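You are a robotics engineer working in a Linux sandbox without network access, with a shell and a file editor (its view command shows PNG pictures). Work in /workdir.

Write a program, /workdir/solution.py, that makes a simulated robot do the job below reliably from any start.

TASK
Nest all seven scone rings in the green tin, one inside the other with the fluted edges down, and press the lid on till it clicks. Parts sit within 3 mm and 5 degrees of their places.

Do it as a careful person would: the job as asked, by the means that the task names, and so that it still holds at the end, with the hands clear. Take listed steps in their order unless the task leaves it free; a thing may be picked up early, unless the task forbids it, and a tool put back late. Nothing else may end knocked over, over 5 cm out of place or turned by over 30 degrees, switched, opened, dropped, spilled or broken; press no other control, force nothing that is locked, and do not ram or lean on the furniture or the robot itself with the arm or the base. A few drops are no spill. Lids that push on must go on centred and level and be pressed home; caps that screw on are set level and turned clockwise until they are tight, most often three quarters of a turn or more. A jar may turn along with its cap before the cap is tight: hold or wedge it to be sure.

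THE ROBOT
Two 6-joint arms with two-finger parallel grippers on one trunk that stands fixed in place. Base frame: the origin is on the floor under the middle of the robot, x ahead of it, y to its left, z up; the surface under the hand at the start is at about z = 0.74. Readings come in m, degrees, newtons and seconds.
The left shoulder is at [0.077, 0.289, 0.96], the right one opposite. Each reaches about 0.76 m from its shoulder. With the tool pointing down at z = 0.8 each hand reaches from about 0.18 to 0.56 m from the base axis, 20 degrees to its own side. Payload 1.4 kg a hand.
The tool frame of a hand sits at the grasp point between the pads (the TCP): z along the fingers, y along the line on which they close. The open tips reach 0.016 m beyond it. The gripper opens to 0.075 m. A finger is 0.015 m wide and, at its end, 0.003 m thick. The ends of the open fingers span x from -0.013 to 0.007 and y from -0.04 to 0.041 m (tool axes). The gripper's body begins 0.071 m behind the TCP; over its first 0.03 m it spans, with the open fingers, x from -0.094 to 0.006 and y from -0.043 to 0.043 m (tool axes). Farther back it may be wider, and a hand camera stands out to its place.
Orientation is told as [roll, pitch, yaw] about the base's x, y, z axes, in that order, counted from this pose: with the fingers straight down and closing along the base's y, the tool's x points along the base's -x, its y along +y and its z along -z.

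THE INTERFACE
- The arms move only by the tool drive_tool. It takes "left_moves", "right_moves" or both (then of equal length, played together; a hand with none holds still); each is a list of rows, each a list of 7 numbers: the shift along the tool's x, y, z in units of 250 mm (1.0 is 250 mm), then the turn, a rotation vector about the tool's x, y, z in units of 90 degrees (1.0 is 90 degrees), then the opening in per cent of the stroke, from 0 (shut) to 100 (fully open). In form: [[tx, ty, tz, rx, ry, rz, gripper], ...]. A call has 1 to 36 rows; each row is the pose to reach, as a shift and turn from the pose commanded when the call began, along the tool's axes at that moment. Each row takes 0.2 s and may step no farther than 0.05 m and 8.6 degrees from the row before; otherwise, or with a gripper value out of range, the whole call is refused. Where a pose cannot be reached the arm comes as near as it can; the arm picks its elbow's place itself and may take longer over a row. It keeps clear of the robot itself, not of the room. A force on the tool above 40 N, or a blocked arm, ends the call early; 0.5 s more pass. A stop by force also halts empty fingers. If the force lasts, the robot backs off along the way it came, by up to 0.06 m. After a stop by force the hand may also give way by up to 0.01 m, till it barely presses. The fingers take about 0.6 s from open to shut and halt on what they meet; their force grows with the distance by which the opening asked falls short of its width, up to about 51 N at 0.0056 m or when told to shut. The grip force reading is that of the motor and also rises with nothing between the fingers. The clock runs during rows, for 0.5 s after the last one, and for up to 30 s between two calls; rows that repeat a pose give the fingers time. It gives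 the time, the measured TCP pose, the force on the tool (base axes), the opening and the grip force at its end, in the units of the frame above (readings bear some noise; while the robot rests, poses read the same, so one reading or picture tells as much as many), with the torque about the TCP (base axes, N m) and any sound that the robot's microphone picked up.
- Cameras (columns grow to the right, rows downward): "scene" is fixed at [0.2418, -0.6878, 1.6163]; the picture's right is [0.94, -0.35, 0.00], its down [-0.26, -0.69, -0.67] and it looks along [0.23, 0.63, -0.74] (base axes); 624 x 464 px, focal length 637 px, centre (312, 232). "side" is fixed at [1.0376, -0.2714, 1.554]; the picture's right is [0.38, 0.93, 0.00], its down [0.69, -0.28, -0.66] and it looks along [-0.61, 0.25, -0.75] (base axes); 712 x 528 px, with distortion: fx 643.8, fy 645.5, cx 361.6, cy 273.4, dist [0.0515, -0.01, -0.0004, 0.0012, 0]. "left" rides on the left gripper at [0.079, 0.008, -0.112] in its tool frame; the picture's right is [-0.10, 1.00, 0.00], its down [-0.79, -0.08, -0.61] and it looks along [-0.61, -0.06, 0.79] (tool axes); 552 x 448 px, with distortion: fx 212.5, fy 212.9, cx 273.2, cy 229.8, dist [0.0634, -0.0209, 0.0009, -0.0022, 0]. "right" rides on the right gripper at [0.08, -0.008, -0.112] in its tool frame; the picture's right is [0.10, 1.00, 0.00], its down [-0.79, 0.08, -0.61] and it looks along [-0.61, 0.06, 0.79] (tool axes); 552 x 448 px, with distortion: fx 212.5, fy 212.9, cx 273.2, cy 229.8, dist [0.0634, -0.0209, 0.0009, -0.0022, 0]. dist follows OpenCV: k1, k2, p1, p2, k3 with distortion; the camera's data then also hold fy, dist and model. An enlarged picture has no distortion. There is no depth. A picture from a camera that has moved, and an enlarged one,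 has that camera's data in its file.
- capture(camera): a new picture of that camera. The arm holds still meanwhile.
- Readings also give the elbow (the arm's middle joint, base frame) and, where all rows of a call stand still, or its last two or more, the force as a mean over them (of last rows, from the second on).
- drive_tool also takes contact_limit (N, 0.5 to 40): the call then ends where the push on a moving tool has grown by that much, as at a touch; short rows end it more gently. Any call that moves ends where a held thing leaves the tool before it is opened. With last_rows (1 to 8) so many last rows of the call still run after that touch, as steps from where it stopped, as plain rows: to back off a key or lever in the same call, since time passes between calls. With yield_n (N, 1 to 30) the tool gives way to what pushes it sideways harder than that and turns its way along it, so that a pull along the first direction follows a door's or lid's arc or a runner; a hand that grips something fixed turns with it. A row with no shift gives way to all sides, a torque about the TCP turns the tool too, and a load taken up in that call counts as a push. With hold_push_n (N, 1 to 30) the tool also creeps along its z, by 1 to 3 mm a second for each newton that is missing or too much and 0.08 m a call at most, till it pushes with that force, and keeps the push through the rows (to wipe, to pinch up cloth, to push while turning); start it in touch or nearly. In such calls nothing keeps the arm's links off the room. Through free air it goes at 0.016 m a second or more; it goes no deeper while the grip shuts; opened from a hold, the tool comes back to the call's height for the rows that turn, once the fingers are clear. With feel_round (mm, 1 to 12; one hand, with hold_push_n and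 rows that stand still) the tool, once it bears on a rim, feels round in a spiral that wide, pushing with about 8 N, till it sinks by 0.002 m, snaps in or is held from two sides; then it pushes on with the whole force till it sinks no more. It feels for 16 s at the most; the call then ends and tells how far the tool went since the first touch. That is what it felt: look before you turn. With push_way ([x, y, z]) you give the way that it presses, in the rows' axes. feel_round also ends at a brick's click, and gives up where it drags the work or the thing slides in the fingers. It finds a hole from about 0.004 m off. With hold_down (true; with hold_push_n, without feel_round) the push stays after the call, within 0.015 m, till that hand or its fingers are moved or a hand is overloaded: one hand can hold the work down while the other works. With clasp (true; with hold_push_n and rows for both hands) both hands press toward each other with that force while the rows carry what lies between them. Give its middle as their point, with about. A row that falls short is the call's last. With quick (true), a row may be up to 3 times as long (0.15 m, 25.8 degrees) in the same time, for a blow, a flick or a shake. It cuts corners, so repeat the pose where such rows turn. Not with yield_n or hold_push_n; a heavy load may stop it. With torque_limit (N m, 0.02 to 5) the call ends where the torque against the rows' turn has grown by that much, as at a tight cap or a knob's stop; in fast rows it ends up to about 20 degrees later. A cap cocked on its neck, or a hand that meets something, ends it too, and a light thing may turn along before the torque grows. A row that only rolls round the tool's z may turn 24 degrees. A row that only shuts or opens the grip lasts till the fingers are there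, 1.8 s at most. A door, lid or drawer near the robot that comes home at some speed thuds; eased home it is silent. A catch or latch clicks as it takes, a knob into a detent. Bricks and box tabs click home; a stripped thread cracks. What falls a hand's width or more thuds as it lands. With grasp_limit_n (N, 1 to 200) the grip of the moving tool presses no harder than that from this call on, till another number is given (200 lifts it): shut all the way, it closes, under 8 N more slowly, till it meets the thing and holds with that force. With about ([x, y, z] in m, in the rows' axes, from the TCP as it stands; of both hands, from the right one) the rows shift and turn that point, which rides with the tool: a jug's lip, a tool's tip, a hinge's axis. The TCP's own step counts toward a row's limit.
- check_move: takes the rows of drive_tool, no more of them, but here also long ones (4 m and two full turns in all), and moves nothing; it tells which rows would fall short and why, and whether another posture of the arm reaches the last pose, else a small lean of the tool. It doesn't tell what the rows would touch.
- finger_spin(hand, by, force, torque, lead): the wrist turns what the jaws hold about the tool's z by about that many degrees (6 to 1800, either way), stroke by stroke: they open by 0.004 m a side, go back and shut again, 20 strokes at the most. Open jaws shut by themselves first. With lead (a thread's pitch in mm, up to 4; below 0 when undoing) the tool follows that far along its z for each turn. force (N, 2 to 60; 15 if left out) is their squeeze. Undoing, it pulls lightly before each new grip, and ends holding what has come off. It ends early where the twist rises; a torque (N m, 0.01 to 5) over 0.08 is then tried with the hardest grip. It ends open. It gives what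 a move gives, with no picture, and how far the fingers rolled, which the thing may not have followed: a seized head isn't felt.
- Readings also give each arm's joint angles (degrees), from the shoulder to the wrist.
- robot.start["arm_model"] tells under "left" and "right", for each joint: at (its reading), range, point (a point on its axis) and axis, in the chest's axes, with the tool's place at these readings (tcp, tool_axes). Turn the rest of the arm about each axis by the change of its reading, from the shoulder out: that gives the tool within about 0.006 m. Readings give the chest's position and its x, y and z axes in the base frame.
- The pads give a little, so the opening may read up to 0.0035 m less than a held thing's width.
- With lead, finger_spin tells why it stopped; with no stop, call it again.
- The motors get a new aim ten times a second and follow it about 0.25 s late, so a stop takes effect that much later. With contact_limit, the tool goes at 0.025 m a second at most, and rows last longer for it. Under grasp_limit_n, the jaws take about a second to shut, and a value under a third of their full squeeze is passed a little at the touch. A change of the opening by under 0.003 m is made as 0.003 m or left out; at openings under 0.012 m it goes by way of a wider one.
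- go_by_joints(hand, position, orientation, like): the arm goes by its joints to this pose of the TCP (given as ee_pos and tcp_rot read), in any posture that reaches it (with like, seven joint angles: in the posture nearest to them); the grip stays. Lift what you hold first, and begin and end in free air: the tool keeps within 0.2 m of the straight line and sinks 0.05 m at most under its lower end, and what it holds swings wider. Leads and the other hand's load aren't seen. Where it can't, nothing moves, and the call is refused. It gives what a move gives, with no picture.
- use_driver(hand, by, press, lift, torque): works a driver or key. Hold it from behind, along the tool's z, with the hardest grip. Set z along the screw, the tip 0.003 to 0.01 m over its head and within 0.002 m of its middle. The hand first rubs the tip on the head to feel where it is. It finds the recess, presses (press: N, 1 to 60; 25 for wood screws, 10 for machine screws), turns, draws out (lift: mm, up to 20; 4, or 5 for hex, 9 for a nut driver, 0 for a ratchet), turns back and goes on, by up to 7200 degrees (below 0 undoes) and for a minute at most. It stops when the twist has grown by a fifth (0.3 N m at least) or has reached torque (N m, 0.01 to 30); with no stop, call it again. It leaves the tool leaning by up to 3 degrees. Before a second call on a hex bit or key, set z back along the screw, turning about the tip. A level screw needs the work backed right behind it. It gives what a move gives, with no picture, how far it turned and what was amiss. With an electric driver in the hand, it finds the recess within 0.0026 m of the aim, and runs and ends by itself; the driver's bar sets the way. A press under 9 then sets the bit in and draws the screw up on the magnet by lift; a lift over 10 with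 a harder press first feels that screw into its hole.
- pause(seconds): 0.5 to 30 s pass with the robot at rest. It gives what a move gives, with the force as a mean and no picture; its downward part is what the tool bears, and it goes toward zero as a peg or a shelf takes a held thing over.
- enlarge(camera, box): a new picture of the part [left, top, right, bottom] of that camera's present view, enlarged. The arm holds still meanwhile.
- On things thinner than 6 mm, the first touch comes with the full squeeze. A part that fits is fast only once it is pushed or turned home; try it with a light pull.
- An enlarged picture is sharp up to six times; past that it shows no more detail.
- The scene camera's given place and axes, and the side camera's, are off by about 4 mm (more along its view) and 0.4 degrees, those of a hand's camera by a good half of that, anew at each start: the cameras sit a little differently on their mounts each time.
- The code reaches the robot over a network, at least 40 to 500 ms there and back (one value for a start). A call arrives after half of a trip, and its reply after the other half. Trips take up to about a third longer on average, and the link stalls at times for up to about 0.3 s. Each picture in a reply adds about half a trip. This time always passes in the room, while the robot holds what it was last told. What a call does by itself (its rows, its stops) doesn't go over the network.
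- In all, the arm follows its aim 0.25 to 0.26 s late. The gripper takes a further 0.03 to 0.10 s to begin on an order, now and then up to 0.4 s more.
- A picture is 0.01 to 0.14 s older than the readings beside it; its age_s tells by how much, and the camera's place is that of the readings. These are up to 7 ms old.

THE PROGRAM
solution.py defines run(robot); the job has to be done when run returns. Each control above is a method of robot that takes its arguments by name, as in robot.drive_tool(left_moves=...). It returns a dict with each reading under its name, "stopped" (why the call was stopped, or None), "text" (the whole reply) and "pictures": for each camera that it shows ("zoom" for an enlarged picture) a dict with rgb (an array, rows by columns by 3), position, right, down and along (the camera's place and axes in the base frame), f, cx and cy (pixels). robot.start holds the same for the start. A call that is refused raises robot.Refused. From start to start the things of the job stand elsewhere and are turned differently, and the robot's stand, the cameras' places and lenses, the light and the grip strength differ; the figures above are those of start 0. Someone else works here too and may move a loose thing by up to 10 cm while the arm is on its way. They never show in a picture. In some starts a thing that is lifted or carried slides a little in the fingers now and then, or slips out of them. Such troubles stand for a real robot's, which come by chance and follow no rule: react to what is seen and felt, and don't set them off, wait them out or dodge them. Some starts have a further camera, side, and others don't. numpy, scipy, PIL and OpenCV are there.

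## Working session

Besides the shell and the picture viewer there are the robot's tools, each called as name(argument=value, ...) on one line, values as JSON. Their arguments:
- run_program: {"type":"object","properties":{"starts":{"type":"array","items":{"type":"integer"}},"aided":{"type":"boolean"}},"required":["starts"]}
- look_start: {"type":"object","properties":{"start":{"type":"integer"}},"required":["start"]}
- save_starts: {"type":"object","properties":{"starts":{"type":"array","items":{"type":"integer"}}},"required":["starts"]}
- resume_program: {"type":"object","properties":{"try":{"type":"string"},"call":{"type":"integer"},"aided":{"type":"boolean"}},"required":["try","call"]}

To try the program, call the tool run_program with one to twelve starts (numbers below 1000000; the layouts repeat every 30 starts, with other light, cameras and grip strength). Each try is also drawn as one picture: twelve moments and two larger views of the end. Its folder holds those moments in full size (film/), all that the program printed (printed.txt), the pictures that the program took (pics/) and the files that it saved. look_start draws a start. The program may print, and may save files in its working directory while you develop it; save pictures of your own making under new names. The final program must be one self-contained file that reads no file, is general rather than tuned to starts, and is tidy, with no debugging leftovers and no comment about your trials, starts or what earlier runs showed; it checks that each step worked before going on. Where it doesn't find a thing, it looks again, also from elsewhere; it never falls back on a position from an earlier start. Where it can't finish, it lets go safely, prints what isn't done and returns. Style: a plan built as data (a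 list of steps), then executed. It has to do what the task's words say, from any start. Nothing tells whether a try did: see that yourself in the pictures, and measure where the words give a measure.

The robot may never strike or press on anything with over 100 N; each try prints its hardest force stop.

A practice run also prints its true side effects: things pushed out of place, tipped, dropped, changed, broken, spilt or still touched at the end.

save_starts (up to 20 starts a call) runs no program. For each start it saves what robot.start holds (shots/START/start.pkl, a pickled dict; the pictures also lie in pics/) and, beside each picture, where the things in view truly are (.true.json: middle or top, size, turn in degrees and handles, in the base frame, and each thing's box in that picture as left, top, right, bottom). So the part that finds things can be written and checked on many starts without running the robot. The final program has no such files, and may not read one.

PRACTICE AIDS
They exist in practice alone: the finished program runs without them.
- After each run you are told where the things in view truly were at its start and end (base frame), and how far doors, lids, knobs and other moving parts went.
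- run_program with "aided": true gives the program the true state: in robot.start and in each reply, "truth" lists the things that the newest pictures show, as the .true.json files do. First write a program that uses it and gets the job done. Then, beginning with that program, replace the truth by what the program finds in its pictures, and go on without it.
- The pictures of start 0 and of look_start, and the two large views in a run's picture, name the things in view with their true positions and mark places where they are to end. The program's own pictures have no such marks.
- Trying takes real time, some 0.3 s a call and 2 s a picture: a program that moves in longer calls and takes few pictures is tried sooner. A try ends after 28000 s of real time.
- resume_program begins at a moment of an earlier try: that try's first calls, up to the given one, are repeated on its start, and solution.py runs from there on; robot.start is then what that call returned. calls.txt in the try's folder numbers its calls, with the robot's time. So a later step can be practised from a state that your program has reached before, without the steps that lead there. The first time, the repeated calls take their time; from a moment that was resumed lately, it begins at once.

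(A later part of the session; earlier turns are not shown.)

```bash
cd /workdir && cat src/40_bench.py src/50_hands.py
```

```text
# ------------------------------------------------------------------------------------------------ finding the parts

FARTHEST = 0.8
TRAVEL_TIPS = TABLE + 0.09
LOOKOUT_Z = 0.93
WATCHING_DISTANCE = 0.19
SURE_HINT, FAINT_HINT = 0.38, 0.15

# Places for a hand that has no work: distance from its base, bearing toward the robot's middle, and height.
OUT_OF_THE_PICTURE = {"left": (0.22, 35 * DEG, 0.96), "right": (0.22, 35 * DEG, 0.96)}
OUT_OF_THE_WAY = {"left": (0.2, 0, 0.96), "right": (0.2, -30 * DEG, 0.96)}


def facing(arm, distance, heading, place):
    """The high pose, so far from the arm's base on this heading, in which the hand's camera faces a place."""
    way = place - arm.base - (distance - 0.1) * toward(heading)
    lean = np.clip(np.arctan2(length(way), 0.27) - 20 * DEG, 0, 35 * DEG)
    return frame(np.r_[arm.base + distance * toward(heading), LOOKOUT_Z], tool_axes(bearing(way), -lean))


class Bench:
    """The arms, and what is known of the parts' places."""

    def __init__(self, robot):
        self.robot = robot
        self.arms = [Arm(robot, name) for name in ("left", "right")]
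        self.tin = Part("the tin", "tin", 51 * MM, 40 * MM, (49.8 * MM, 39.8 * MM))
        self.lid = Part("the lid", "lid", 55 * MM, 33 * MM, (54.5 * MM, 10.5 * MM))
        self.rings = [scone_ring(diameter) for diameter in range(90, 20, -10)]
        self.standing = [self.tin, *self.rings, self.lid]
        self.hints = {part: [] for part in self.standing}
        self.bare = []
        self.calibrated, self.parked, self.lost = set(), set(), set()

    def known(self, besides=None):
        return [part for part in self.standing if part.place is not None and part is not besides]

    def room(self, part, places):
        """The gap between the part, were it at these places, and its nearest neighbour."""
        gaps = [length(places - other.place) - other.radius - part.radius for other in self.known(part)]
        return np.min(gaps + [np.ones(places.shape[:-1])], axis=0)

    def free_spots(self, part):
        """Places with room for the part, where other parts have shown that there is bare table."""
        hull = cv2.convexHull(np.float32(self.bare))
        spots = np.array([spot for spot in itertools.product(np.arange(0.27, 0.75, 0.01), np.arange(-0.7, 0.7, 0.01))
                          if cv2.pointPolygonTest(hull, spot, True) > -0.02])
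        return spots[self.room(part, spots) > 15 * MM]

    def nearest_arm(self, place):
        return min(self.arms, key=lambda arm: length(place - arm.base))

    def travel(self, arm, pose, opening=None):
        """Takes an empty hand to a pose, high over the parts."""
        def raised(low):
            rise, inward = UP * max(TRAVEL_TIPS - apply(low, FINGERTIP)[2], 0), np.r_[unit(arm.base - low[:2, 3]), 0]
            poses = [moved(low, rise + inward * nearer) for nearer in np.arange(0, 0.05, 0.01)]
            return next((high for high in poses if arm.reaches(high)), poses[0])

        self.parked.discard(arm)
        if arm.tip_height < TRAVEL_TIPS - 0.02:
            arm.go(raised(arm.pose), pace=0.02)
        arm.go(raised(pose), pose, opening=opening)

    def park(self, arm, parks=OUT_OF_THE_WAY):
        distance, inward, z = parks[arm.name]
        self.travel(arm, arm.polar(distance, -arm.side * inward, z))
        if parks is OUT_OF_THE_WAY:
            self.parked.add(arm)

    def park_both(self, parks=OUT_OF_THE_WAY):
        for arm in sorted(self.arms, key=lambda arm: arm.side * arm.pose[1, 3]):
            if not (arm in self.parked and parks is OUT_OF_THE_WAY):
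                self.park(arm, parks)

    def use(self, arm):
        """Clears the way for this arm, and calibrates it before its first work."""
        for other in set(self.arms) - self.parked - {arm}:
            self.park(other)
        if arm not in self.calibrated:
            self.calibrate(arm)

    def note_hints(self, view, parts, middle, half):
        """Adds the places where a view suggests these parts; a place that two views suggest gains."""
        for kind in ENOUGH_SUPPORT:
            group = [part for part in parts if part.kind == kind]
            if not group:
                continue
            plane = frame(np.r_[middle, TABLE + group[0].rim[1]])
            for part, circles in zip(group, view.circles(kind, [part.rim[0] for part in group], plane, half, MM, 4)):
                old = self.hints[part]
                new = [(score, centre[:2]) for score, centre in circles
                       if score > FAINT_HINT and length(centre[:2] - self.nearest_arm(centre[:2]).base) < FARTHEST]
                both = [(max(a, b) + min(a, b) / 3, (p + q) / 2) for a, p in old for b, q in new if length(p - q) < 0.025]
                self.hints[part] = distinct(old + new + both, 0.025)

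    def survey(self, parts, parks):
        """Looks for these parts with the fixed cameras."""
        self.park_both(parks)
        self.hints.update({part: [] for part in parts})
        for camera in sorted(set(self.robot.start["pictures"]) - {arm.name for arm in self.arms}):
            self.note_hints(View(mosaic(self.robot, camera, 3)), parts, [0.5, 0.1], 0.6)

    def look_over(self):
        for parks in (OUT_OF_THE_PICTURE, OUT_OF_THE_WAY):
            missing = [part for part in self.standing if part.place is None]
            self.survey(missing, parks)
            for part in missing:
                if part is not self.lid and self.hints[part] and self.hints[part][0][0] > SURE_HINT:
                    part.place = self.hints[part].pop(0)[1]
            if len(self.known()) >= 4:
                return
        raise Trouble("the fixed cameras show too few of the parts")

    def lookout(self, arm, place, twist=0.0):
        """A high pose with a clear view of a place. The arm swings out no farther than parts are known to lie."""
        bearings = [bearing(spot - arm.base) for spot in self.bare + [part.place for part in self.known()]] + [0]
        heading = np.clip(bearing(place - arm.base), min(bearings), max(bearings))
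        for distance in np.linspace(np.clip(length(place - arm.base) - 0.07, 0.24, 0.5), 0.24, 6):
            pose = facing(arm, distance, heading, place) @ frame([0, 0, 0], turn(UP * twist))
            if arm.reaches(pose):
                break
        return pose

    def post(self, arm, place):
        """Sets an idle hand to watch a place from aside, clear of a hand that works there. Tells whether it could."""
        distance = np.clip(length(place - arm.base) - WATCHING_DISTANCE - 0.02, NEAREST, 0.45)
        for heading in np.linspace(bearing(place - arm.base), 0, 6):
            pose = facing(arm, distance, heading, place)
            if length(pose[:2, 3] - place) > WATCHING_DISTANCE and arm.reaches(pose):
                self.travel(arm, pose, 0)
                return True
        return False

    def glance(self, arm, part, place, twist=0.0):
        """Looks at a place from above. Returns where the part stands there, or None; what is seen tunes the arm."""
        self.travel(arm, self.lookout(arm, place, twist), STROKE)
        foot = np.r_[place, TABLE]
        rows = arm.sensitivity(foot)
        doubts = np.sqrt(np.diag(rows @ arm.doubt @ rows.T))
        reach = 25 * MM + 1.5 * doubts[:2].max()
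        view = arm.inspect(part.bounds(frame(foot), reach))
        seen = sight(view, part, frame(foot), reach, min(8 * MM + 2 * doubts[2], 20 * MM), 3 * DEG)
        if seen.support < ENOUGH_SUPPORT[part.kind] or abs(seen.point[2] - TABLE) > 10 * MM + 2 * doubts[2]:
            return None
        tilt = 0.4 * DEG + 0.02 * DEG / part.radius
        sideways = 5 * MM if length(seen.point[:2] - place) < 12 * MM + 3 * doubts[:2].max() else 1.0
        return arm.learn(sharpen(view, part, seen.pose, 3 * DEG), foot, [sideways, sideways, 3 * MM, tilt, tilt])[:2]

    def calibrate(self, arm):
        """Finds where the hand's camera sits, and the joints' offsets from how it sees the parts."""
        parts = sorted(self.known(self.lid), key=lambda part: length(part.place - arm.base))[:6]
        errors, twists = [], np.array([20, 0, -20]) * DEG
        for twist in twists:
            self.travel(arm, self.lookout(arm, parts[0].place, twist), STROKE)
            errors.append(arm.mount_error())
        arm.mount = frame(np.median(errors, axis=0)) @ arm.mount
        sightings = 0
        for _, part, twist in zip(range(9), itertools.cycle(parts), itertools.cycle(twists[::-1])):
            sightings += self.glance(arm, part, part.place, twist) is not None
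            if sightings == 4:
                return self.calibrated.add(arm)
        raise Trouble(f"the {arm.name} hand's camera does not show the parts where they should be")

    def scan(self, part, place):
        """Looks for a part all round a place with a hand's camera."""
        arm = self.nearest_arm(place)
        self.use(arm)
        self.travel(arm, self.lookout(arm, place), 0)
        self.hints[part] = []
        self.note_hints(arm.inspect(), [part], place, 0.3)

    def guesses(self, part):
        """Places where a part may be, from ever more thorough looks."""
        def hinted():
            hints, self.hints[part] = self.hints[part], []
            return [place for _, place in hints if self.room(part, place) > -5 * MM][:2]

        last = part.place
        if last is not None:
            yield last
            self.scan(part, last)
        yield from hinted()
        for parks in (OUT_OF_THE_WAY, OUT_OF_THE_PICTURE):
            self.survey([part], parks)
            yield from hinted()
        for _, place in distinct([(other.radius, other.place) for other in self.known(part)] + [(0, spot) for spot in self.bare], 0.12):
            self.scan(part, place)
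            yield from hinted()

    def find(self, part):
        for guess in self.guesses(part):
            arm = self.nearest_arm(guess)
            self.use(arm)
            place = self.glance(arm, part, guess)
            if place is not None and self.room(part, place) > -5 * MM:
                part.place = place
                self.lost.discard(part)
                return self.bare.append(place)
        raise Trouble(f"{part.name} is nowhere to be seen")

    def find_all(self):
        unknown = [part for part in self.standing if part.place is None]
        for part in sorted(self.known(), key=lambda part: part.place[1]) + unknown:
            self.find(part)
        for arm in set(self.arms) - self.calibrated:
            self.use(arm)

    def find_lost(self):
        for part in self.standing:
            if part in self.lost:
                self.find(part)

    def follow(self, arm, part, twist=0.0):
        """Where a standing part's foot is, each time from a new picture."""
        foot, reach, rise = np.r_[part.place, TABLE], 22 * MM, 12 * MM
        while True:
            view = arm.inspect(part.bounds(frame(foot), reach))
            seen = sight(view, part, arm.upright(foot, twist), reach, rise)
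            if seen.support < ENOUGH_SUPPORT[part.kind]:
                raise Trouble(f"{part.name} is no longer where it was")
            foot, reach, rise = sharpen(view, part, seen.pose, 0.8 * DEG)[:3, 3], 10 * MM, 4 * MM
            part.place = foot[:2]
            yield foot
# --------------------------------------------------------------------------------------------- handling the parts

CARRY = 58 * MM
WIDEST_ACROSS = 62 * MM
LEANS = np.arange(12, 52, 2) * DEG
LEAST_LID_LEAN = 20 * DEG
TWISTS = np.arange(-80, 100, 20) * DEG
PLINTH_FRONT = 0.17
HOOK_DEPTH, HOOK_RADIUS = 12 * MM, 24 * MM


class Grasp:
    """One way to take a part: a lid by its knob, a narrow ring across, anything wider by its wall on the given side.

    `hold` is the part's pose in the tool's frame.
    """

    def __init__(self, arm, part, lean, side, deep=False):
        self.arm, self.part, self.lean = arm, part, lean
        self.unseen, self.depth_doubt = 0, 2 * MM
        by_wall = part.kind != "lid" and 2 * part.radius > WIDEST_ACROSS
        if part.kind == "lid":
            self.width, self.opening, waist, tips = KNOB_WIDTH, 45 * MM, 26 * MM, 16 * MM
        else:
            self.width = 2 * RIM if by_wall else 2 * part.radius
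            self.opening = self.width + (14 if by_wall else 12) * MM
            waist, tips = part.rim[1], part.height - (12 if deep else 8 if by_wall else 7) * MM
        axes = tool_axes(0, -lean)
        front, back = (finger_corners(0, 1, FINGER_HEIGHTS[:2])[corners] @ axes.T for corners in ([0, 4], [0, 2, 6]))
        middle = np.mean([np.interp(front[0, 2] + waist - tips, edge[:, 2], edge[:, 0]) for edge in (front, back)])
        self.hold = self.meant = inverse(frame([-middle, side * part.rim[0] * by_wall, tips - front[0, 2]], axes))

    @property
    def pose(self):
        return self.arm.pose @ self.hold

    @property
    def middle(self):
        """The part's middle in the tool's frame."""
        return apply(self.hold, UP * self.part.height / 2)

    @property
    def grip_height(self):
        """How far over the part's foot the lowest fingertip is."""
        return apply(inverse(self.hold), FINGERTIP)[2]

    def tool(self, foot, twist=0.0):
        """The tool's pose that has the part upright at this point."""
        return self.arm.upright(foot, twist) @ inverse(self.hold)

    def closed_on_it(self):
        """Whether the opening fits the part. A ring's wall is so thin that only a picture tells it from nothing."""
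        return self.width - 4.5 * MM < self.arm.gap < self.width + 2 * MM and "held thing left" not in str(self.arm.reply["stopped"])

    def track(self, view):
        """Measures anew how the part hangs in the fingers, and masks it in the view.

        Its distance from the camera is hard to see, so that may soon change only along with a shift in the picture.
        """
        part, body, enough = self.part, view.tool @ self.hold, ENOUGH_SUPPORT[self.part.kind]
        seen = refine(view, part, body, 2 * MM, 2 * DEG)
        if seen.support < enough:
            seen = sight(view, part, body, 10 * MM, 6 * MM, 4 * DEG)
        self.unseen = self.unseen + 1 if seen.support < 0.8 * enough else 0
        if not self.unseen:
            change = difference(sharpen(view, part, seen.pose, 2 * DEG) @ frame(part.hub), body @ frame(part.hub))
            ray = unit(apply(body, part.hub) - view.pose[:3, 3])
            depth, shift = change[:3] @ ray, length(np.cross(change[:3], ray))
            allowed, self.depth_doubt = self.depth_doubt + 1.5 * shift, self.depth_doubt / 2
            change[:3] += ray * (np.clip(depth, -allowed, allowed) - depth)
            slid = shift > 1.5 * MM or length(change[3:]) > 4 * DEG
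            self.hold = inverse(view.tool) @ part.displaced(body, change if slid else change / 2)
        drift = difference(self.hold @ frame(part.hub), self.meant @ frame(part.hub))
        if not self.closed_on_it() or self.unseen > 3 or length(drift[:3]) > 9 * MM or length(drift[3:]) > 12 * DEG:
            raise Trouble(f"{part.name} has slipped")
        part.hide(view, view.tool @ self.hold)


def close_in(arm, goals, stages, point=FINGERTIP):
    """Steers down onto ever newly measured goals, through (height over it, sideways tolerance) stages in mm."""
    goal = next(goals)
    for height, tolerance in np.array(stages) * MM:
        held_up = 0.0
        for leniency in np.linspace(1, 2.2, 7):
            arm.steer(moved(arm.pose, -UP * held_up) if held_up else moved(goal, UP * height), point)
            goal = next(goals)
            miss = apply(arm.pose, point) - apply(goal, point) - UP * height
            if held_up and miss[2] > 3.5 * MM:
                raise Trouble(f"something is in the {arm.name} hand's way")
            held_up = miss[2] * (miss[2] > 3.5 * MM)
            if not held_up and length(miss[:2]) < tolerance * leniency and abs(miss[2]) < (tolerance + MM) * leniency:
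                break
        else:
            raise Trouble(f"the {arm.name} hand does not settle where it should")
    return goal


class Hands(Bench):
    """Picks parts up, puts them down and draws them nearer."""

    def __init__(self, robot):
        super().__init__(robot)
        self.held = None
        self.ranges = np.array([self.range(lean) for lean in LEANS])

    def range(self, lean):
        """How far from its base an arm can work with this lean."""
        arm, near, far = self.arms[0], 0.35, FARTHEST
        while far - near > 2 * MM:
            middle = (near + far) / 2
            fits = all(arm.reaches(arm.polar(middle, 0, TABLE + z, lean)) for z in (0.035, 0.11))
            near, far = (middle, far) if fits else (near, middle)
        return near - 3 * MM

    def lean(self, arm, part, *places):
        """The least lean with which the arm handles the part at all these places; a right angle if there is none."""
        distance = np.max(np.broadcast_arrays(*[length(place - arm.base) for place in places]), axis=0)
        lean = np.r_[LEANS, 90 * DEG][np.searchsorted(self.ranges, distance)]
        return np.maximum(lean, LEAST_LID_LEAN * (part is self.lid))

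    def pick(self, arm, part, lean, deep=False):
        self.use(arm)
        foot = np.r_[part.place, TABLE]

        def merit(choice):
            grasp, twist = choice
            tool = grasp.tool(foot, twist)
            fingers = apply(tool, np.outer([-1, 1], [0, grasp.opening / 2, 0]))[:, :2]
            room = self.room(part, fingers).min() + part.radius
            return (arm.reaches(tool) and arm.reaches(moved(tool, UP * 0.07)), min((tool @ arm.mount)[0, 3], PLINTH_FRONT),
                    min(room, 16 * MM) - abs(twist) / DEG * 0.05 * MM)

        grasps = [Grasp(arm, part, lean, side, deep) for side in (arm.side, -arm.side)]
        grasp, twist = max(itertools.product(grasps, TWISTS), key=merit)
        depth = (part.height - grasp.grip_height) / MM
        self.lost.add(part)
        self.travel(arm, grasp.tool(foot + UP * (depth + 40) * MM, twist), grasp.opening)
        goals = (grasp.tool(foot, twist) for foot in self.follow(arm, part, twist))
        goal = close_in(arm, goals, [(depth + 22, 6), (depth + 6, 2), (3, 3), (0, 1.5)])
        hold = inverse(arm.pose) @ goal @ grasp.hold
        grasp.hold, self.held = moved(hold, [0, grasp.hold[1, 3] - hold[1, 3], 0]), grasp
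        arm.grip(0)
        if not grasp.closed_on_it():
            raise Trouble(f"the fingers missed {part.name}")
        arm.lift(CARRY)
        grasp.track(arm.inspect(part.bounds(grasp.pose)))
        return grasp

    def carry(self, grasp, place, height=CARRY):
        if grasp.pose[2, 3] < TABLE + CARRY - 8 * MM:
            grasp.arm.lift(TABLE + CARRY - grasp.pose[2, 3])
        grasp.arm.go(grasp.tool(np.r_[place, TABLE + height]), pace=0.03)

    def let_go(self, grasp, wider):
        """Opens the fingers by so much and lifts them clear."""
        grasp.arm.grip(grasp.arm.gap + wider)
        self.held = None
        grasp.arm.lift(grasp.part.height - grasp.grip_height + 22 * MM)

    def put_down(self, grasp, place):
        self.carry(grasp, place)
        grasp.part.place = place
        for height in (20 * MM, 4 * MM, -6 * MM):
            grasp.arm.steer(grasp.tool(np.r_[place, TABLE + height]), grasp.middle)
        self.let_go(grasp, 10 * MM)
        self.lost.discard(grasp.part)

    def best_spot(self, arm, part, most_lean, cost):
        """Of the free spots that the arm reaches, the one with the least cost(spots); roomy and near ones go first."""
        spots = self.free_spots(part)
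        spots = spots[(self.lean(arm, part, spots) <= most_lean) & (length(spots - arm.base) > 0.33)]
        if not len(spots):
            raise Trouble(f"there is no room to put {part.name} down")
        bother = length(spots - part.place) / 0.2 - np.minimum(self.room(part, spots), 0.04) / (12 * MM)
        return spots[np.argmin(cost(spots) + bother)]

    def shift(self, part, cost):
        """Moves a part to the free spot with the least cost(spots)."""
        arm = self.nearest_arm(part.place)
        if self.lean(arm, part, part.place) > (40 * DEG if part.kind != "lid" and part.radius > HOOK_RADIUS else LEANS[-1]):
            self.pull(arm, part)
        spot = self.best_spot(arm, part, max(self.lean(arm, part, part.place), 30 * DEG), cost)
        self.put_down(self.pick(arm, part, self.lean(arm, part, part.place, spot), deep=True), spot)

    def pull(self, arm, part):
        """Hooks the shut fingers into a part that is too far off to be picked up, and draws it nearer."""
        self.use(arm)
        ways = -toward(bearing(part.place - arm.base) + np.array([0, -12, 12, -24, 24, -36, 36]) * DEG).T
        pulls = ways * ((length(part.place - arm.base) - 0.6) / (ways @ ways[0]))[:, None]
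        paths = part.place + np.linspace(0.2, 1, 9)[:, None, None] * pulls
        pull = pulls[np.minimum(self.room(part, paths).min(0), 12 * MM).argmax()]
        inset = unit(pull) * max(part.radius - HOOK_RADIUS, 0)

        def hook(foot, lean):
            tip = arm.stance(foot + np.r_[inset, part.height - HOOK_DEPTH], lean)
            return tip @ frame(-UP * TIP_Z, turn(UP * arm.side * 90 * DEG))

        leans = [lean for margin in (25 * MM, 15 * MM, 5 * MM) for lean in np.arange(30, 56, 2) * DEG
                 if all(arm.reaches(hook(np.r_[part.place - margin * ways[0], TABLE + z], lean)) for z in (0, 0.07))]
        if not leans or part.kind == "lid":
            raise Trouble(f"{part.name} is out of reach")
        self.lost.add(part)
        self.travel(arm, hook(np.r_[part.place, TABLE + 50 * MM], leans[0]), 0)
        goal = close_in(arm, (hook(foot, leans[0]) for foot in self.follow(arm, part)), [(34, 6), (20, 3)])
        for share in np.linspace(0, 1, 2 + int(length(pull) / 0.025)):
            arm.steer(moved(goal, np.r_[share * pull, 0]))
        arm.lift(40 * MM)
        part.place = part.place + pull
        self.find(part)
```

```bash
cd /workdir && cat src/60_job.py src/90_run.py dev/x_spy.py
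```

```text
# -------------------------------------------------------------------------------------------------------- the job

MOST_LEAN_AT_TIN = 24 * DEG
EASY_REACH = 0.28, 0.45
LONG_REACH = 0.5
TIP_CLEARANCE = 4.5 * MM
CENTRED, IN_PLACE = 1.7 * MM, 3 * MM
PRESSES = range(0, 45, 5)


class Job(Hands):
    """Fills the tin and shuts it. `nested` has each ring in the tin with its offset from the middle."""

    def __init__(self, robot):
        super().__init__(robot)
        self.nested = {}

    def awkwardness(self, places):
        """For a tin at these places: the stopovers that the parts would need, and how cramped or stretched the arms are."""
        reaches = [length(places - arm.base) for arm in self.arms]
        strains = [np.abs(own - np.clip(own, *EASY_REACH)) / 0.04 + np.clip((0.4 - other) / 0.1, 0, 0.5)
                   for own, other in (reaches, reaches[::-1])]
        return sum(np.min([strain + (self.lean(arm, part, part.place) > MOST_LEAN_AT_TIN)
                           for arm, strain in zip(self.arms, strains)], axis=0) for part in self.known(self.tin))

    def place_tin(self):
        """Moves the tin if the work is much easier elsewhere."""
        self.find_lost()
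        for _ in range(2):
            spots = self.free_spots(self.tin)
            if not len(spots) or self.awkwardness(self.tin.place) < self.awkwardness(spots).min() + 3:
                return
            self.shift(self.tin, self.awkwardness)
            self.find(self.tin)

    def fetch(self, part):
        """Picks a part up with a hand that works well at the tin, after a stopover if need be."""
        self.find_lost()
        arms = sorted(self.arms, key=lambda arm: length(self.tin.place - arm.base))
        arms = arms[:1 + (length(self.tin.place - arms[1].base) < LONG_REACH)]

        def leans(places):
            return np.array([self.lean(arm, part, places, self.tin.place) for arm in arms])

        for _ in range(3):
            choice = leans(part.place).argmin()
            lean = leans(part.place)[choice]
            if lean <= min(max(MOST_LEAN_AT_TIN, leans(self.tin.place).min()), LEANS[-1]):
                return self.pick(arms[choice], part, lean)
            self.shift(part, lambda spots: leans(spots).min(0) / (4 * DEG))
        raise Trouble(f"no hand can take {part.name} to the tin")

    def view_tin(self, view, last, newcomer=None):
        """A sighting of the tin with the rings in it, near the last one if there was one."""
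        if last:
            seen = refine(view, self.tin, frame(last.point), 3 * MM, windows=(4, 2.5, 1.5, 1))
        else:
            seen = sight(view, self.tin, frame(np.r_[self.tin.place, TABLE]), 22 * MM, 12 * MM)
        inside = {ring: (offset, 0.5 * MM) for ring, offset in self.nested.items()}
        return refine(view, self.tin, seen.pose, 2 * MM, inside={**inside, **(newcomer or {})}, windows=(2, 1.5, 1, 0.7))

    def cross_check(self, watcher, grasp, eye, own, last):
        """Corrects the hold along its own camera's line of sight by a look from the side; returns that look's sighting."""
        part, tin = grasp.part, self.tin
        view = watcher.inspect(np.vstack([tin.bounds(own.pose, 18 * MM), part.bounds(grasp.pose, 18 * MM)]))
        last = last or self.view_tin(view, None)
        view.cover_gripper(moved(grasp.arm.pose, last.point - own.point), grasp.arm.gap)
        held = refine(view, part, moved(grasp.pose, last.point - own.point), 2 * MM, 0.5 * DEG, windows=(3, 2, 1.5, 1, 0.7))
        part.hide(view, held.pose)
        side = self.view_tin(view, last)
        hubs = apply(grasp.pose, part.hub), apply(held.pose, part.hub)
        rays = unit(np.array([hubs[0] - eye, view.pose[:3, 3] - hubs[1]]))
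        conflict = hubs[1] - apply(side.pose, tin.hub) - hubs[0] + apply(own.pose, tin.hub)
        shares = np.linalg.lstsq(rays.T, conflict, rcond=None)[0]
        clear = all(seen.support > 0.7 * ENOUGH_SUPPORT[each.kind] for each, seen in ((part, held), (tin, side)))
        if clear and length(conflict - shares @ rays) < 1.5 * MM and abs(shares[0]) < 4 * MM:
            grasp.hold = inverse(grasp.arm.pose) @ moved(grasp.pose, shares[0] * rays[0])
        return side if clear else None

    def watch(self, grasp):
        """Where the tin's foot is, each time from new pictures, which also show how the part hangs in the fingers."""
        arm, tin, own, side = grasp.arm, self.tin, None, None
        watcher = self.arms[arm is self.arms[0]]
        posted = self.post(watcher, tin.place)
        while True:
            around = tin.bounds(own.pose, 6 * MM) if own else tin.bounds(frame(np.r_[tin.place, TABLE]), 20 * MM)
            view = arm.inspect(np.vstack([around, grasp.part.bounds(grasp.pose, 4 * MM)]))
            grasp.track(view)
            own = self.view_tin(view, own)
            if own.support < ENOUGH_SUPPORT["tin"]:
                self.lost.add(tin)
                raise Trouble("the tin is no longer where it was")
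            tin.place = own.point[:2]
            if posted:
                side = self.cross_check(watcher, grasp, view.pose[:3, 3], own, side)
            yield own.point

    def hover(self, opening):
        """Brings the nearer hand over the tin, and returns its arm."""
        arm = self.nearest_arm(self.tin.place)
        self.use(arm)
        self.travel(arm, arm.stance(np.r_[self.tin.place, TRAVEL_TIPS], self.lean(arm, self.tin, self.tin.place)), opening)
        return arm

    def seated(self, arm, ring):
        """Looks into the tin. If the ring stands on the floor there, notes it as nested and returns the tin's sighting."""
        view = arm.inspect(self.tin.bounds(frame(np.r_[self.tin.place, TABLE]), 15 * MM))
        seen = self.view_tin(view, None, {ring: (self.nested.get(ring, np.zeros(2)), 2 * MM)})
        if seen.support < ENOUGH_SUPPORT["tin"] or seen.inside[ring][1] < 0.35:
            return None
        self.standing = [part for part in self.standing if part is not ring]
        self.nested = {each: offset for each, (offset, _) in seen.inside.items()}
        return seen

    def nest(self, ring):
        if ring in self.lost and self.seated(self.hover(STROKE), ring):
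            return
        grasp = self.fetch(ring)
        self.carry(grasp, self.tin.place)
        outer = next(reversed(self.nested), None)
        mouth = TIN_FLOOR + outer.height if outer else self.tin.height
        middle = self.nested[outer] / 3 if outer else np.zeros(2)
        goals = (grasp.tool(foot + np.r_[middle, mouth + TIP_CLEARANCE - grasp.grip_height]) for foot in self.watch(grasp))
        entry = (grasp.grip_height - TIP_CLEARANCE) / MM
        close_in(grasp.arm, goals, [(entry + 11, 3), (entry + 4, 1), (entry - 6, 2), (6, 1.5), (0, 0.8)], grasp.middle)
        self.let_go(grasp, 6 * MM)
        if not self.seated(grasp.arm, ring):
            raise Trouble(f"{ring.name} is not seated in the tin")

    def nudge(self, ring):
        """Dips the shut fingers into the innermost ring and pushes it toward the tin's middle, looking after each step."""
        def foot():
            seen = self.seated(arm, ring)
            if not seen:
                raise Trouble(f"{ring.name} does not show clearly in the tin")
            return seen.point + np.r_[self.nested[ring], TIN_FLOOR]

        arm, way = self.hover(0), np.r_[-unit(self.nested[ring]), 0]
        lean, depth = self.lean(arm, ring, self.tin.place), min(0.4 * ring.radius, HOOK_DEPTH)
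        start = way * max(ring.radius - depth / 2 - 13 * MM, 0) + UP * (ring.height - depth)
        goals = (arm.stance(foot() + start, lean) @ frame(-TIP_MIDDLE) for _ in itertools.count())
        goal = close_in(arm, goals, [(depth / MM + 20, 5), (depth / MM + 8, 1.2), (0, 2)], TIP_MIDDLE)
        for _ in range(10):
            to_go = -self.nested[ring] @ way[:2]
            if to_go < 0.8 * MM:
                break
            ahead = (apply(arm.pose, TIP_MIDDLE) - apply(goal, TIP_MIDDLE)) @ way
            arm.steer(moved(goal, way * (ahead + to_go)), TIP_MIDDLE)
            foot()
        arm.steer(goal, TIP_MIDDLE)
        arm.lift(depth + 22 * MM)
        foot()

    def centre(self, ring):
        for _ in range(2):
            if length(self.nested[ring]) > CENTRED:
                self.nudge(ring)
        if length(self.nested[ring]) > IN_PLACE:
            raise Trouble(f"{ring.name} stays {length(self.nested[ring]) / MM:.1f} mm off the middle")

    def shut(self):
        grasp = self.fetch(self.lid)
        arm = grasp.arm
        self.carry(grasp, self.tin.place, CARRY + 25 * MM)
        goals = (grasp.tool(foot + UP * self.tin.height) for foot in self.watch(grasp))
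        goal = close_in(arm, goals, [(25, 4), (11, 2), (4, 0.7)], grasp.middle)
        home = moved(goal, UP * (LID_SHUT - self.tin.height))
        for push in PRESSES:
            arm.steer(home, grasp.middle, push)
            if "snap" in str(arm.reply.get("heard")):
                break
        else:
            raise Trouble("the lid did not click")
        arm.steer(home, grasp.middle)
        self.let_go(grasp, 16 * MM)

    def back_off(self):
        """After trouble: stands what may still be in the hand on a free spot, away from where it was taken."""
        def too_near(spots):
            return 100 * (length(spots - grasp.part.place) < 2 * grasp.part.radius + 0.04)

        grasp, self.held = self.held, None
        if grasp and grasp.closed_on_it():
            self.use(grasp.arm)
            self.put_down(grasp, self.best_spot(grasp.arm, grasp.part, max(grasp.lean, MOST_LEAN_AT_TIN), too_near))
            self.lost.add(grasp.part)
        elif grasp:
            self.let_go(grasp, 10 * MM)
# ------------------------------------------------------------------------------------------------------- the plan

@dataclass
class Step:
    """One step of the plan. The job goes on after a failed step only if that is not vital."""
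    name: str
    action: callable
    arguments: tuple = ()
    attempts: int = 6
    vital: bool = True


def make_plan(job):
    plan = [Step("look over the table", job.look_over, attempts=2),
            Step("make sure of each part's place", job.find_all, attempts=2),
            Step("stand the tin within easy reach", job.place_tin, vital=False)]
    for ring in job.rings:
        plan += [Step(f"nest {ring.name}", job.nest, (ring,)),
                 Step(f"centre {ring.name}", job.centre, (ring,), attempts=2, vital=False)]
    return plan + [Step("press the lid on", job.shut), Step("take the hands clear", job.park_both)]


def succeeds(job, step):
    try:
        step.action(*step.arguments)
        return True
    except (Trouble, job.robot.Refused) as trouble:
        print(f"Could not {step.name}: {trouble}.")
        return False


def carry_out(job, step):
    for _ in range(step.attempts):
        if succeeds(job, step):
            return True
        succeeds(job, Step("back off", job.back_off))
    return False


def run(robot):
    job = Job(robot)
    plan, undone = make_plan(job), []
    for index, step in enumerate(plan):
        if not carry_out(job, step):
            undone += plan[index:] if step.vital else [step]
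            if step.vital:
                carry_out(job, plan[-1])
                break
    print("Not done: " + "; ".join(step.name for step in undone) + "." if undone
          else "All seven rings are nested in the tin and the lid has clicked on.")


# ---- dev wrapper
import pickle,sys,time,traceback
np.set_printoptions(precision=1,suppress=True,linewidth=200)
def things(truth):
    th={}
    for t in truth or []:
        if 'scone ring' in t['name']: th[int(round(max(t['size'][:2])*100))*10]=t
        elif t['name']=='green ring tin': th['tin']=t
        elif t['name']=='green tin lid': th['lid']=t
    return th
class Spy:
    def __init__(s,robot): s._r=robot; s.start=robot.start; s.Refused=robot.Refused; s.n=0; s.pics=0; s.truth=things(robot.start.get('truth')); s.log=[]; s.lines=[]; s.views=[]; s.steers=[]
    def __getattr__(s,k):
        f=getattr(s._r,k)
        def g(**kw):
            r=f(**kw); s.n+=1; s.pics+=len(r.get('pictures',{}))
            if r.get('pictures'): s.truth.update(things(r.get('truth')))
            for p in r.get('pictures',{}).values(): p['n']=s.pics
            s.log.append((s.n,k,kw,{**{a:b for a,b in r.items() if a not in('pictures',)},'pictures':{c:{a:b for a,b in p.items() if a!='rgb'} for c,p in r.get('pictures',{}).items()}}))
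            return r
        return g
SPY=[None]
def say(*a): SPY[0].lines.append('%3d '%SPY[0].n+' '.join(str(x) for x in a))
key=lambda p: p.kind if p.kind!='ring' else round(p.radius*2000)
def true(p):
    t=SPY[0].truth.get(key(p)); return np.array(t['centre']) if t else np.full(3,np.nan)
def wrap(cls,name,after):
    f=getattr(cls,name)
    def g(*a,**k):
        r=f(*a,**k); after(r,*a,**k); return r
    setattr(cls,name,g)
def keep(view,**kw): SPY[0].views.append(dict(call=SPY[0].n,pic=view.picture.get('n'),meta={k:v for k,v in view.picture.items() if k!='rgb'},pose=view.pose,tool=view.tool,truth=dict(SPY[0].truth),**kw))
_sight=sight
def sight(view,part,guess,*a,**k):
    s=_sight(view,part,guess,*a,**k); who=sys._getframe(1).f_code.co_name
    say('  sight',who,key(part),'sup %.2f'%s.support,'d',(s.point-guess[:3,3])*1000,'z %.1f'%((s.point[2]-TABLE)*1000),'tilt',s.pose[:2,2]/DEG,'vs true',(s.point-true(part))[:2]*1000)
    keep(view,tag=who,k=key(part),guess=guess,found=s.pose,args=a); return s
def _seated(ok,job,arm,ring):
    say('seated' if sys._getframe(2).f_code.co_name=='nest' else '  nudged',key(ring),bool(ok),' '.join('%d:%s/%s'%(key(r),f*1000,(true(r)-true(job.tin))[:2]*1000) for r,f in job.nested.items()))
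wrap(Job,'seated',_seated)
_view_tin=Job.view_tin
def view_tin(job,view,last,newcomer=None):
    s=_view_tin(job,view,last,newcomer); who=sys._getframe(1).f_code.co_name; job.last_tin=s
    keep(view,tag='tin',who=who,k='tin',found=s.pose,sup=s.support,inside={key(r):v for r,v in s.inside.items()})
    g=job.held
    if g and who=='watch':
        Z=g.arm.upright(s.point)[:3,:3]; h=g.pose; c=apply(h,UP*g.part.height/2)-apply(s.pose,UP*.02); t=true(g.part)-true(job.tin)
        say('  tin sup %.2f z %.1f'%(s.support,(s.point[2]-TABLE)*1000),'mid',(apply(h,UP*g.part.height/2)-s.point-UP*g.part.height/2)@Z*1000,'err',(c-t)@Z*1000,'tilt',h[:3,2]@Z[:,:2]/DEG,SPY[0].truth.get(key(g.part),{}).get('tilt'),'F',g.arm.force)
        SPY[0].views[-1].update(hold=g.hold,held=key(g.part),Z=Z,err=(c-t)@Z*1000,mid=c@Z*1000)
    elif newcomer: say('  tin sup %.2f'%s.support,' '.join('%d(%.2f)'%(key(r),u) for r,(f,u) in s.inside.items()))
    return s
Job.view_tin=view_tin
_cross=Job.cross_check
def cross_check(job,watcher,g,eye,own,last):
    before=g.pose; r=_cross(job,watcher,g,eye,own,last); Z=g.arm.upright(own.point)[:3,:3]
    c=apply(g.pose,UP*g.part.height/2)-apply(own.pose,UP*.02); t=true(g.part)-true(job.tin)
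    say('    cross',watcher.name,'tin %.2f'%job.last_tin.support,'held %.2f'%SPY[0].refined,'by',(g.pose-before)[:3,3]@Z*1000,'err',(c-t)@Z*1000)
    SPY[0].views[-1].update(held=key(g.part),hold=g.hold,Z=Z,err=(c-t)@Z*1000,mid=c@Z*1000,by=(g.pose-before)[:3,3]@Z*1000,own=own.pose,body=before,hand=g.arm.pose,handgap=g.arm.gap,eye=eye,side_held=SPY[0].refined_pose)
    return r
Job.cross_check=cross_check
_refine=refine
def refine(view,part,*a,**k):
    s=_refine(view,part,*a,**k)
    if part.kind!='tin' or sys._getframe(1).f_code.co_name=='track': SPY[0].refined=s.support; SPY[0].refined_pose=s.pose
    return s
_track=Grasp.track
def track(g,view):
    h=g.hold
    try: _track(g,view)
    finally:
        d=difference(g.hold@frame(g.part.hub),h@frame(g.part.hub)); m=difference(g.hold@frame(g.part.hub),g.meant@frame(g.part.hub))
        if g.unseen or length(d[:3])>.002 or length(d[3:])>2*DEG or sys.exc_info()[0]: say('  TRACK',key(g.part),'sup %.2f'%SPY[0].refined,'unseen',g.unseen,'change',d[:3]*1000,d[3:]/DEG,'drift',m[:3]*1000,m[3:]/DEG,'gap %.1f'%(g.arm.gap*1000))
        keep(view,tag='track',k=key(g.part),found=view.tool@g.hold,guess=view.tool@h)
Grasp.track=track
_steer=Arm.steer
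def steer(arm,goal,point=FINGERTIP,push=0.0):
    q=arm.joints; want=apply(goal,point)-apply(arm.pose,point); _steer(arm,goal,point,push); Z=arm.upright(goal[:3,3])[:3,:3]
    e=np.linalg.solve(arm.chain(arm.joints)[1],difference(arm.aim,arm.reading)); miss=(apply(arm.pose,point)-apply(goal,point))@Z*1000
    SPY[0].steers.append(dict(call=SPY[0].n,arm=arm.name,q=arm.joints,dq=arm.joints-q,e=e,want=want@Z*1000,miss=miss,push=push,held=JOB[0].held and key(JOB[0].held.part),r=length(goal[:2,3]-arm.base),who=sys._getframe(1).f_code.co_name))
    if push: say('  press',push,'miss',miss,difference(arm.pose,goal)[3:]@Z/DEG,'F',arm.force@Z,arm.reply.get('heard'))
Arm.steer=steer
JOB=[None]
wrap(Job,'nudge',lambda r,job,ring: say('NUDGED',key(ring),job.nested[ring]*1000,(true(ring)-true(job.tin))[:2]*1000))
wrap(Job,'__init__',lambda r,job,robot: JOB.__setitem__(0,job))
wrap(Hands,'pull',lambda r,b,arm,part: say('pulled',key(part),part.place*1000))
wrap(Bench,'post',lambda r,b,arm,place: say('post',arm.name,r,arm.pose[:3,3]*1000,'tin',place*1000))
wrap(Arm,'learn',lambda r,arm,*a: say('  learn',arm.name,arm.offsets/DEG))
wrap(Bench,'calibrate',lambda r,b,arm: say('calibrated',arm.name,(arm.mount@inverse(arm.given_mount))[:3,3]*1000))
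wrap(Hands,'pick',lambda g,b,arm,part,lean,deep=False: say('picked',key(part),arm.name,'lean %.0f gap %.1f grip_height %.1f'%(lean/DEG,arm.gap*1000,g.grip_height*1000),'tilt',(arm.pose@g.hold)[:2,2]/DEG))
wrap(Hands,'put_down',lambda r,b,g,place: say('put down',key(g.part),place*1000))
wrap(Arm,'inspect',lambda v,arm,points=None: keep(v,tag='inspect',who=sys._getframe(2).f_code.co_name,gap=arm.gap))
_run=run; _print=print
def print(*a): say('!!',*a); _print(SPY[0].n,str(a[0])[:110])
def run(robot):
    SPY[0]=robot=Spy(robot)
    try: _run(robot)
    except Exception as e: say('CRASH',traceback.format_exc()); _print('CRASH',repr(e)[:100])
    finally:
        pickle.dump((robot.log,robot.views),open('log.pkl','wb')); pickle.dump(robot.steers,open('steers.pkl','wb')); open('trace.txt','w').write('\n'.join(robot.lines)+'\n')
```

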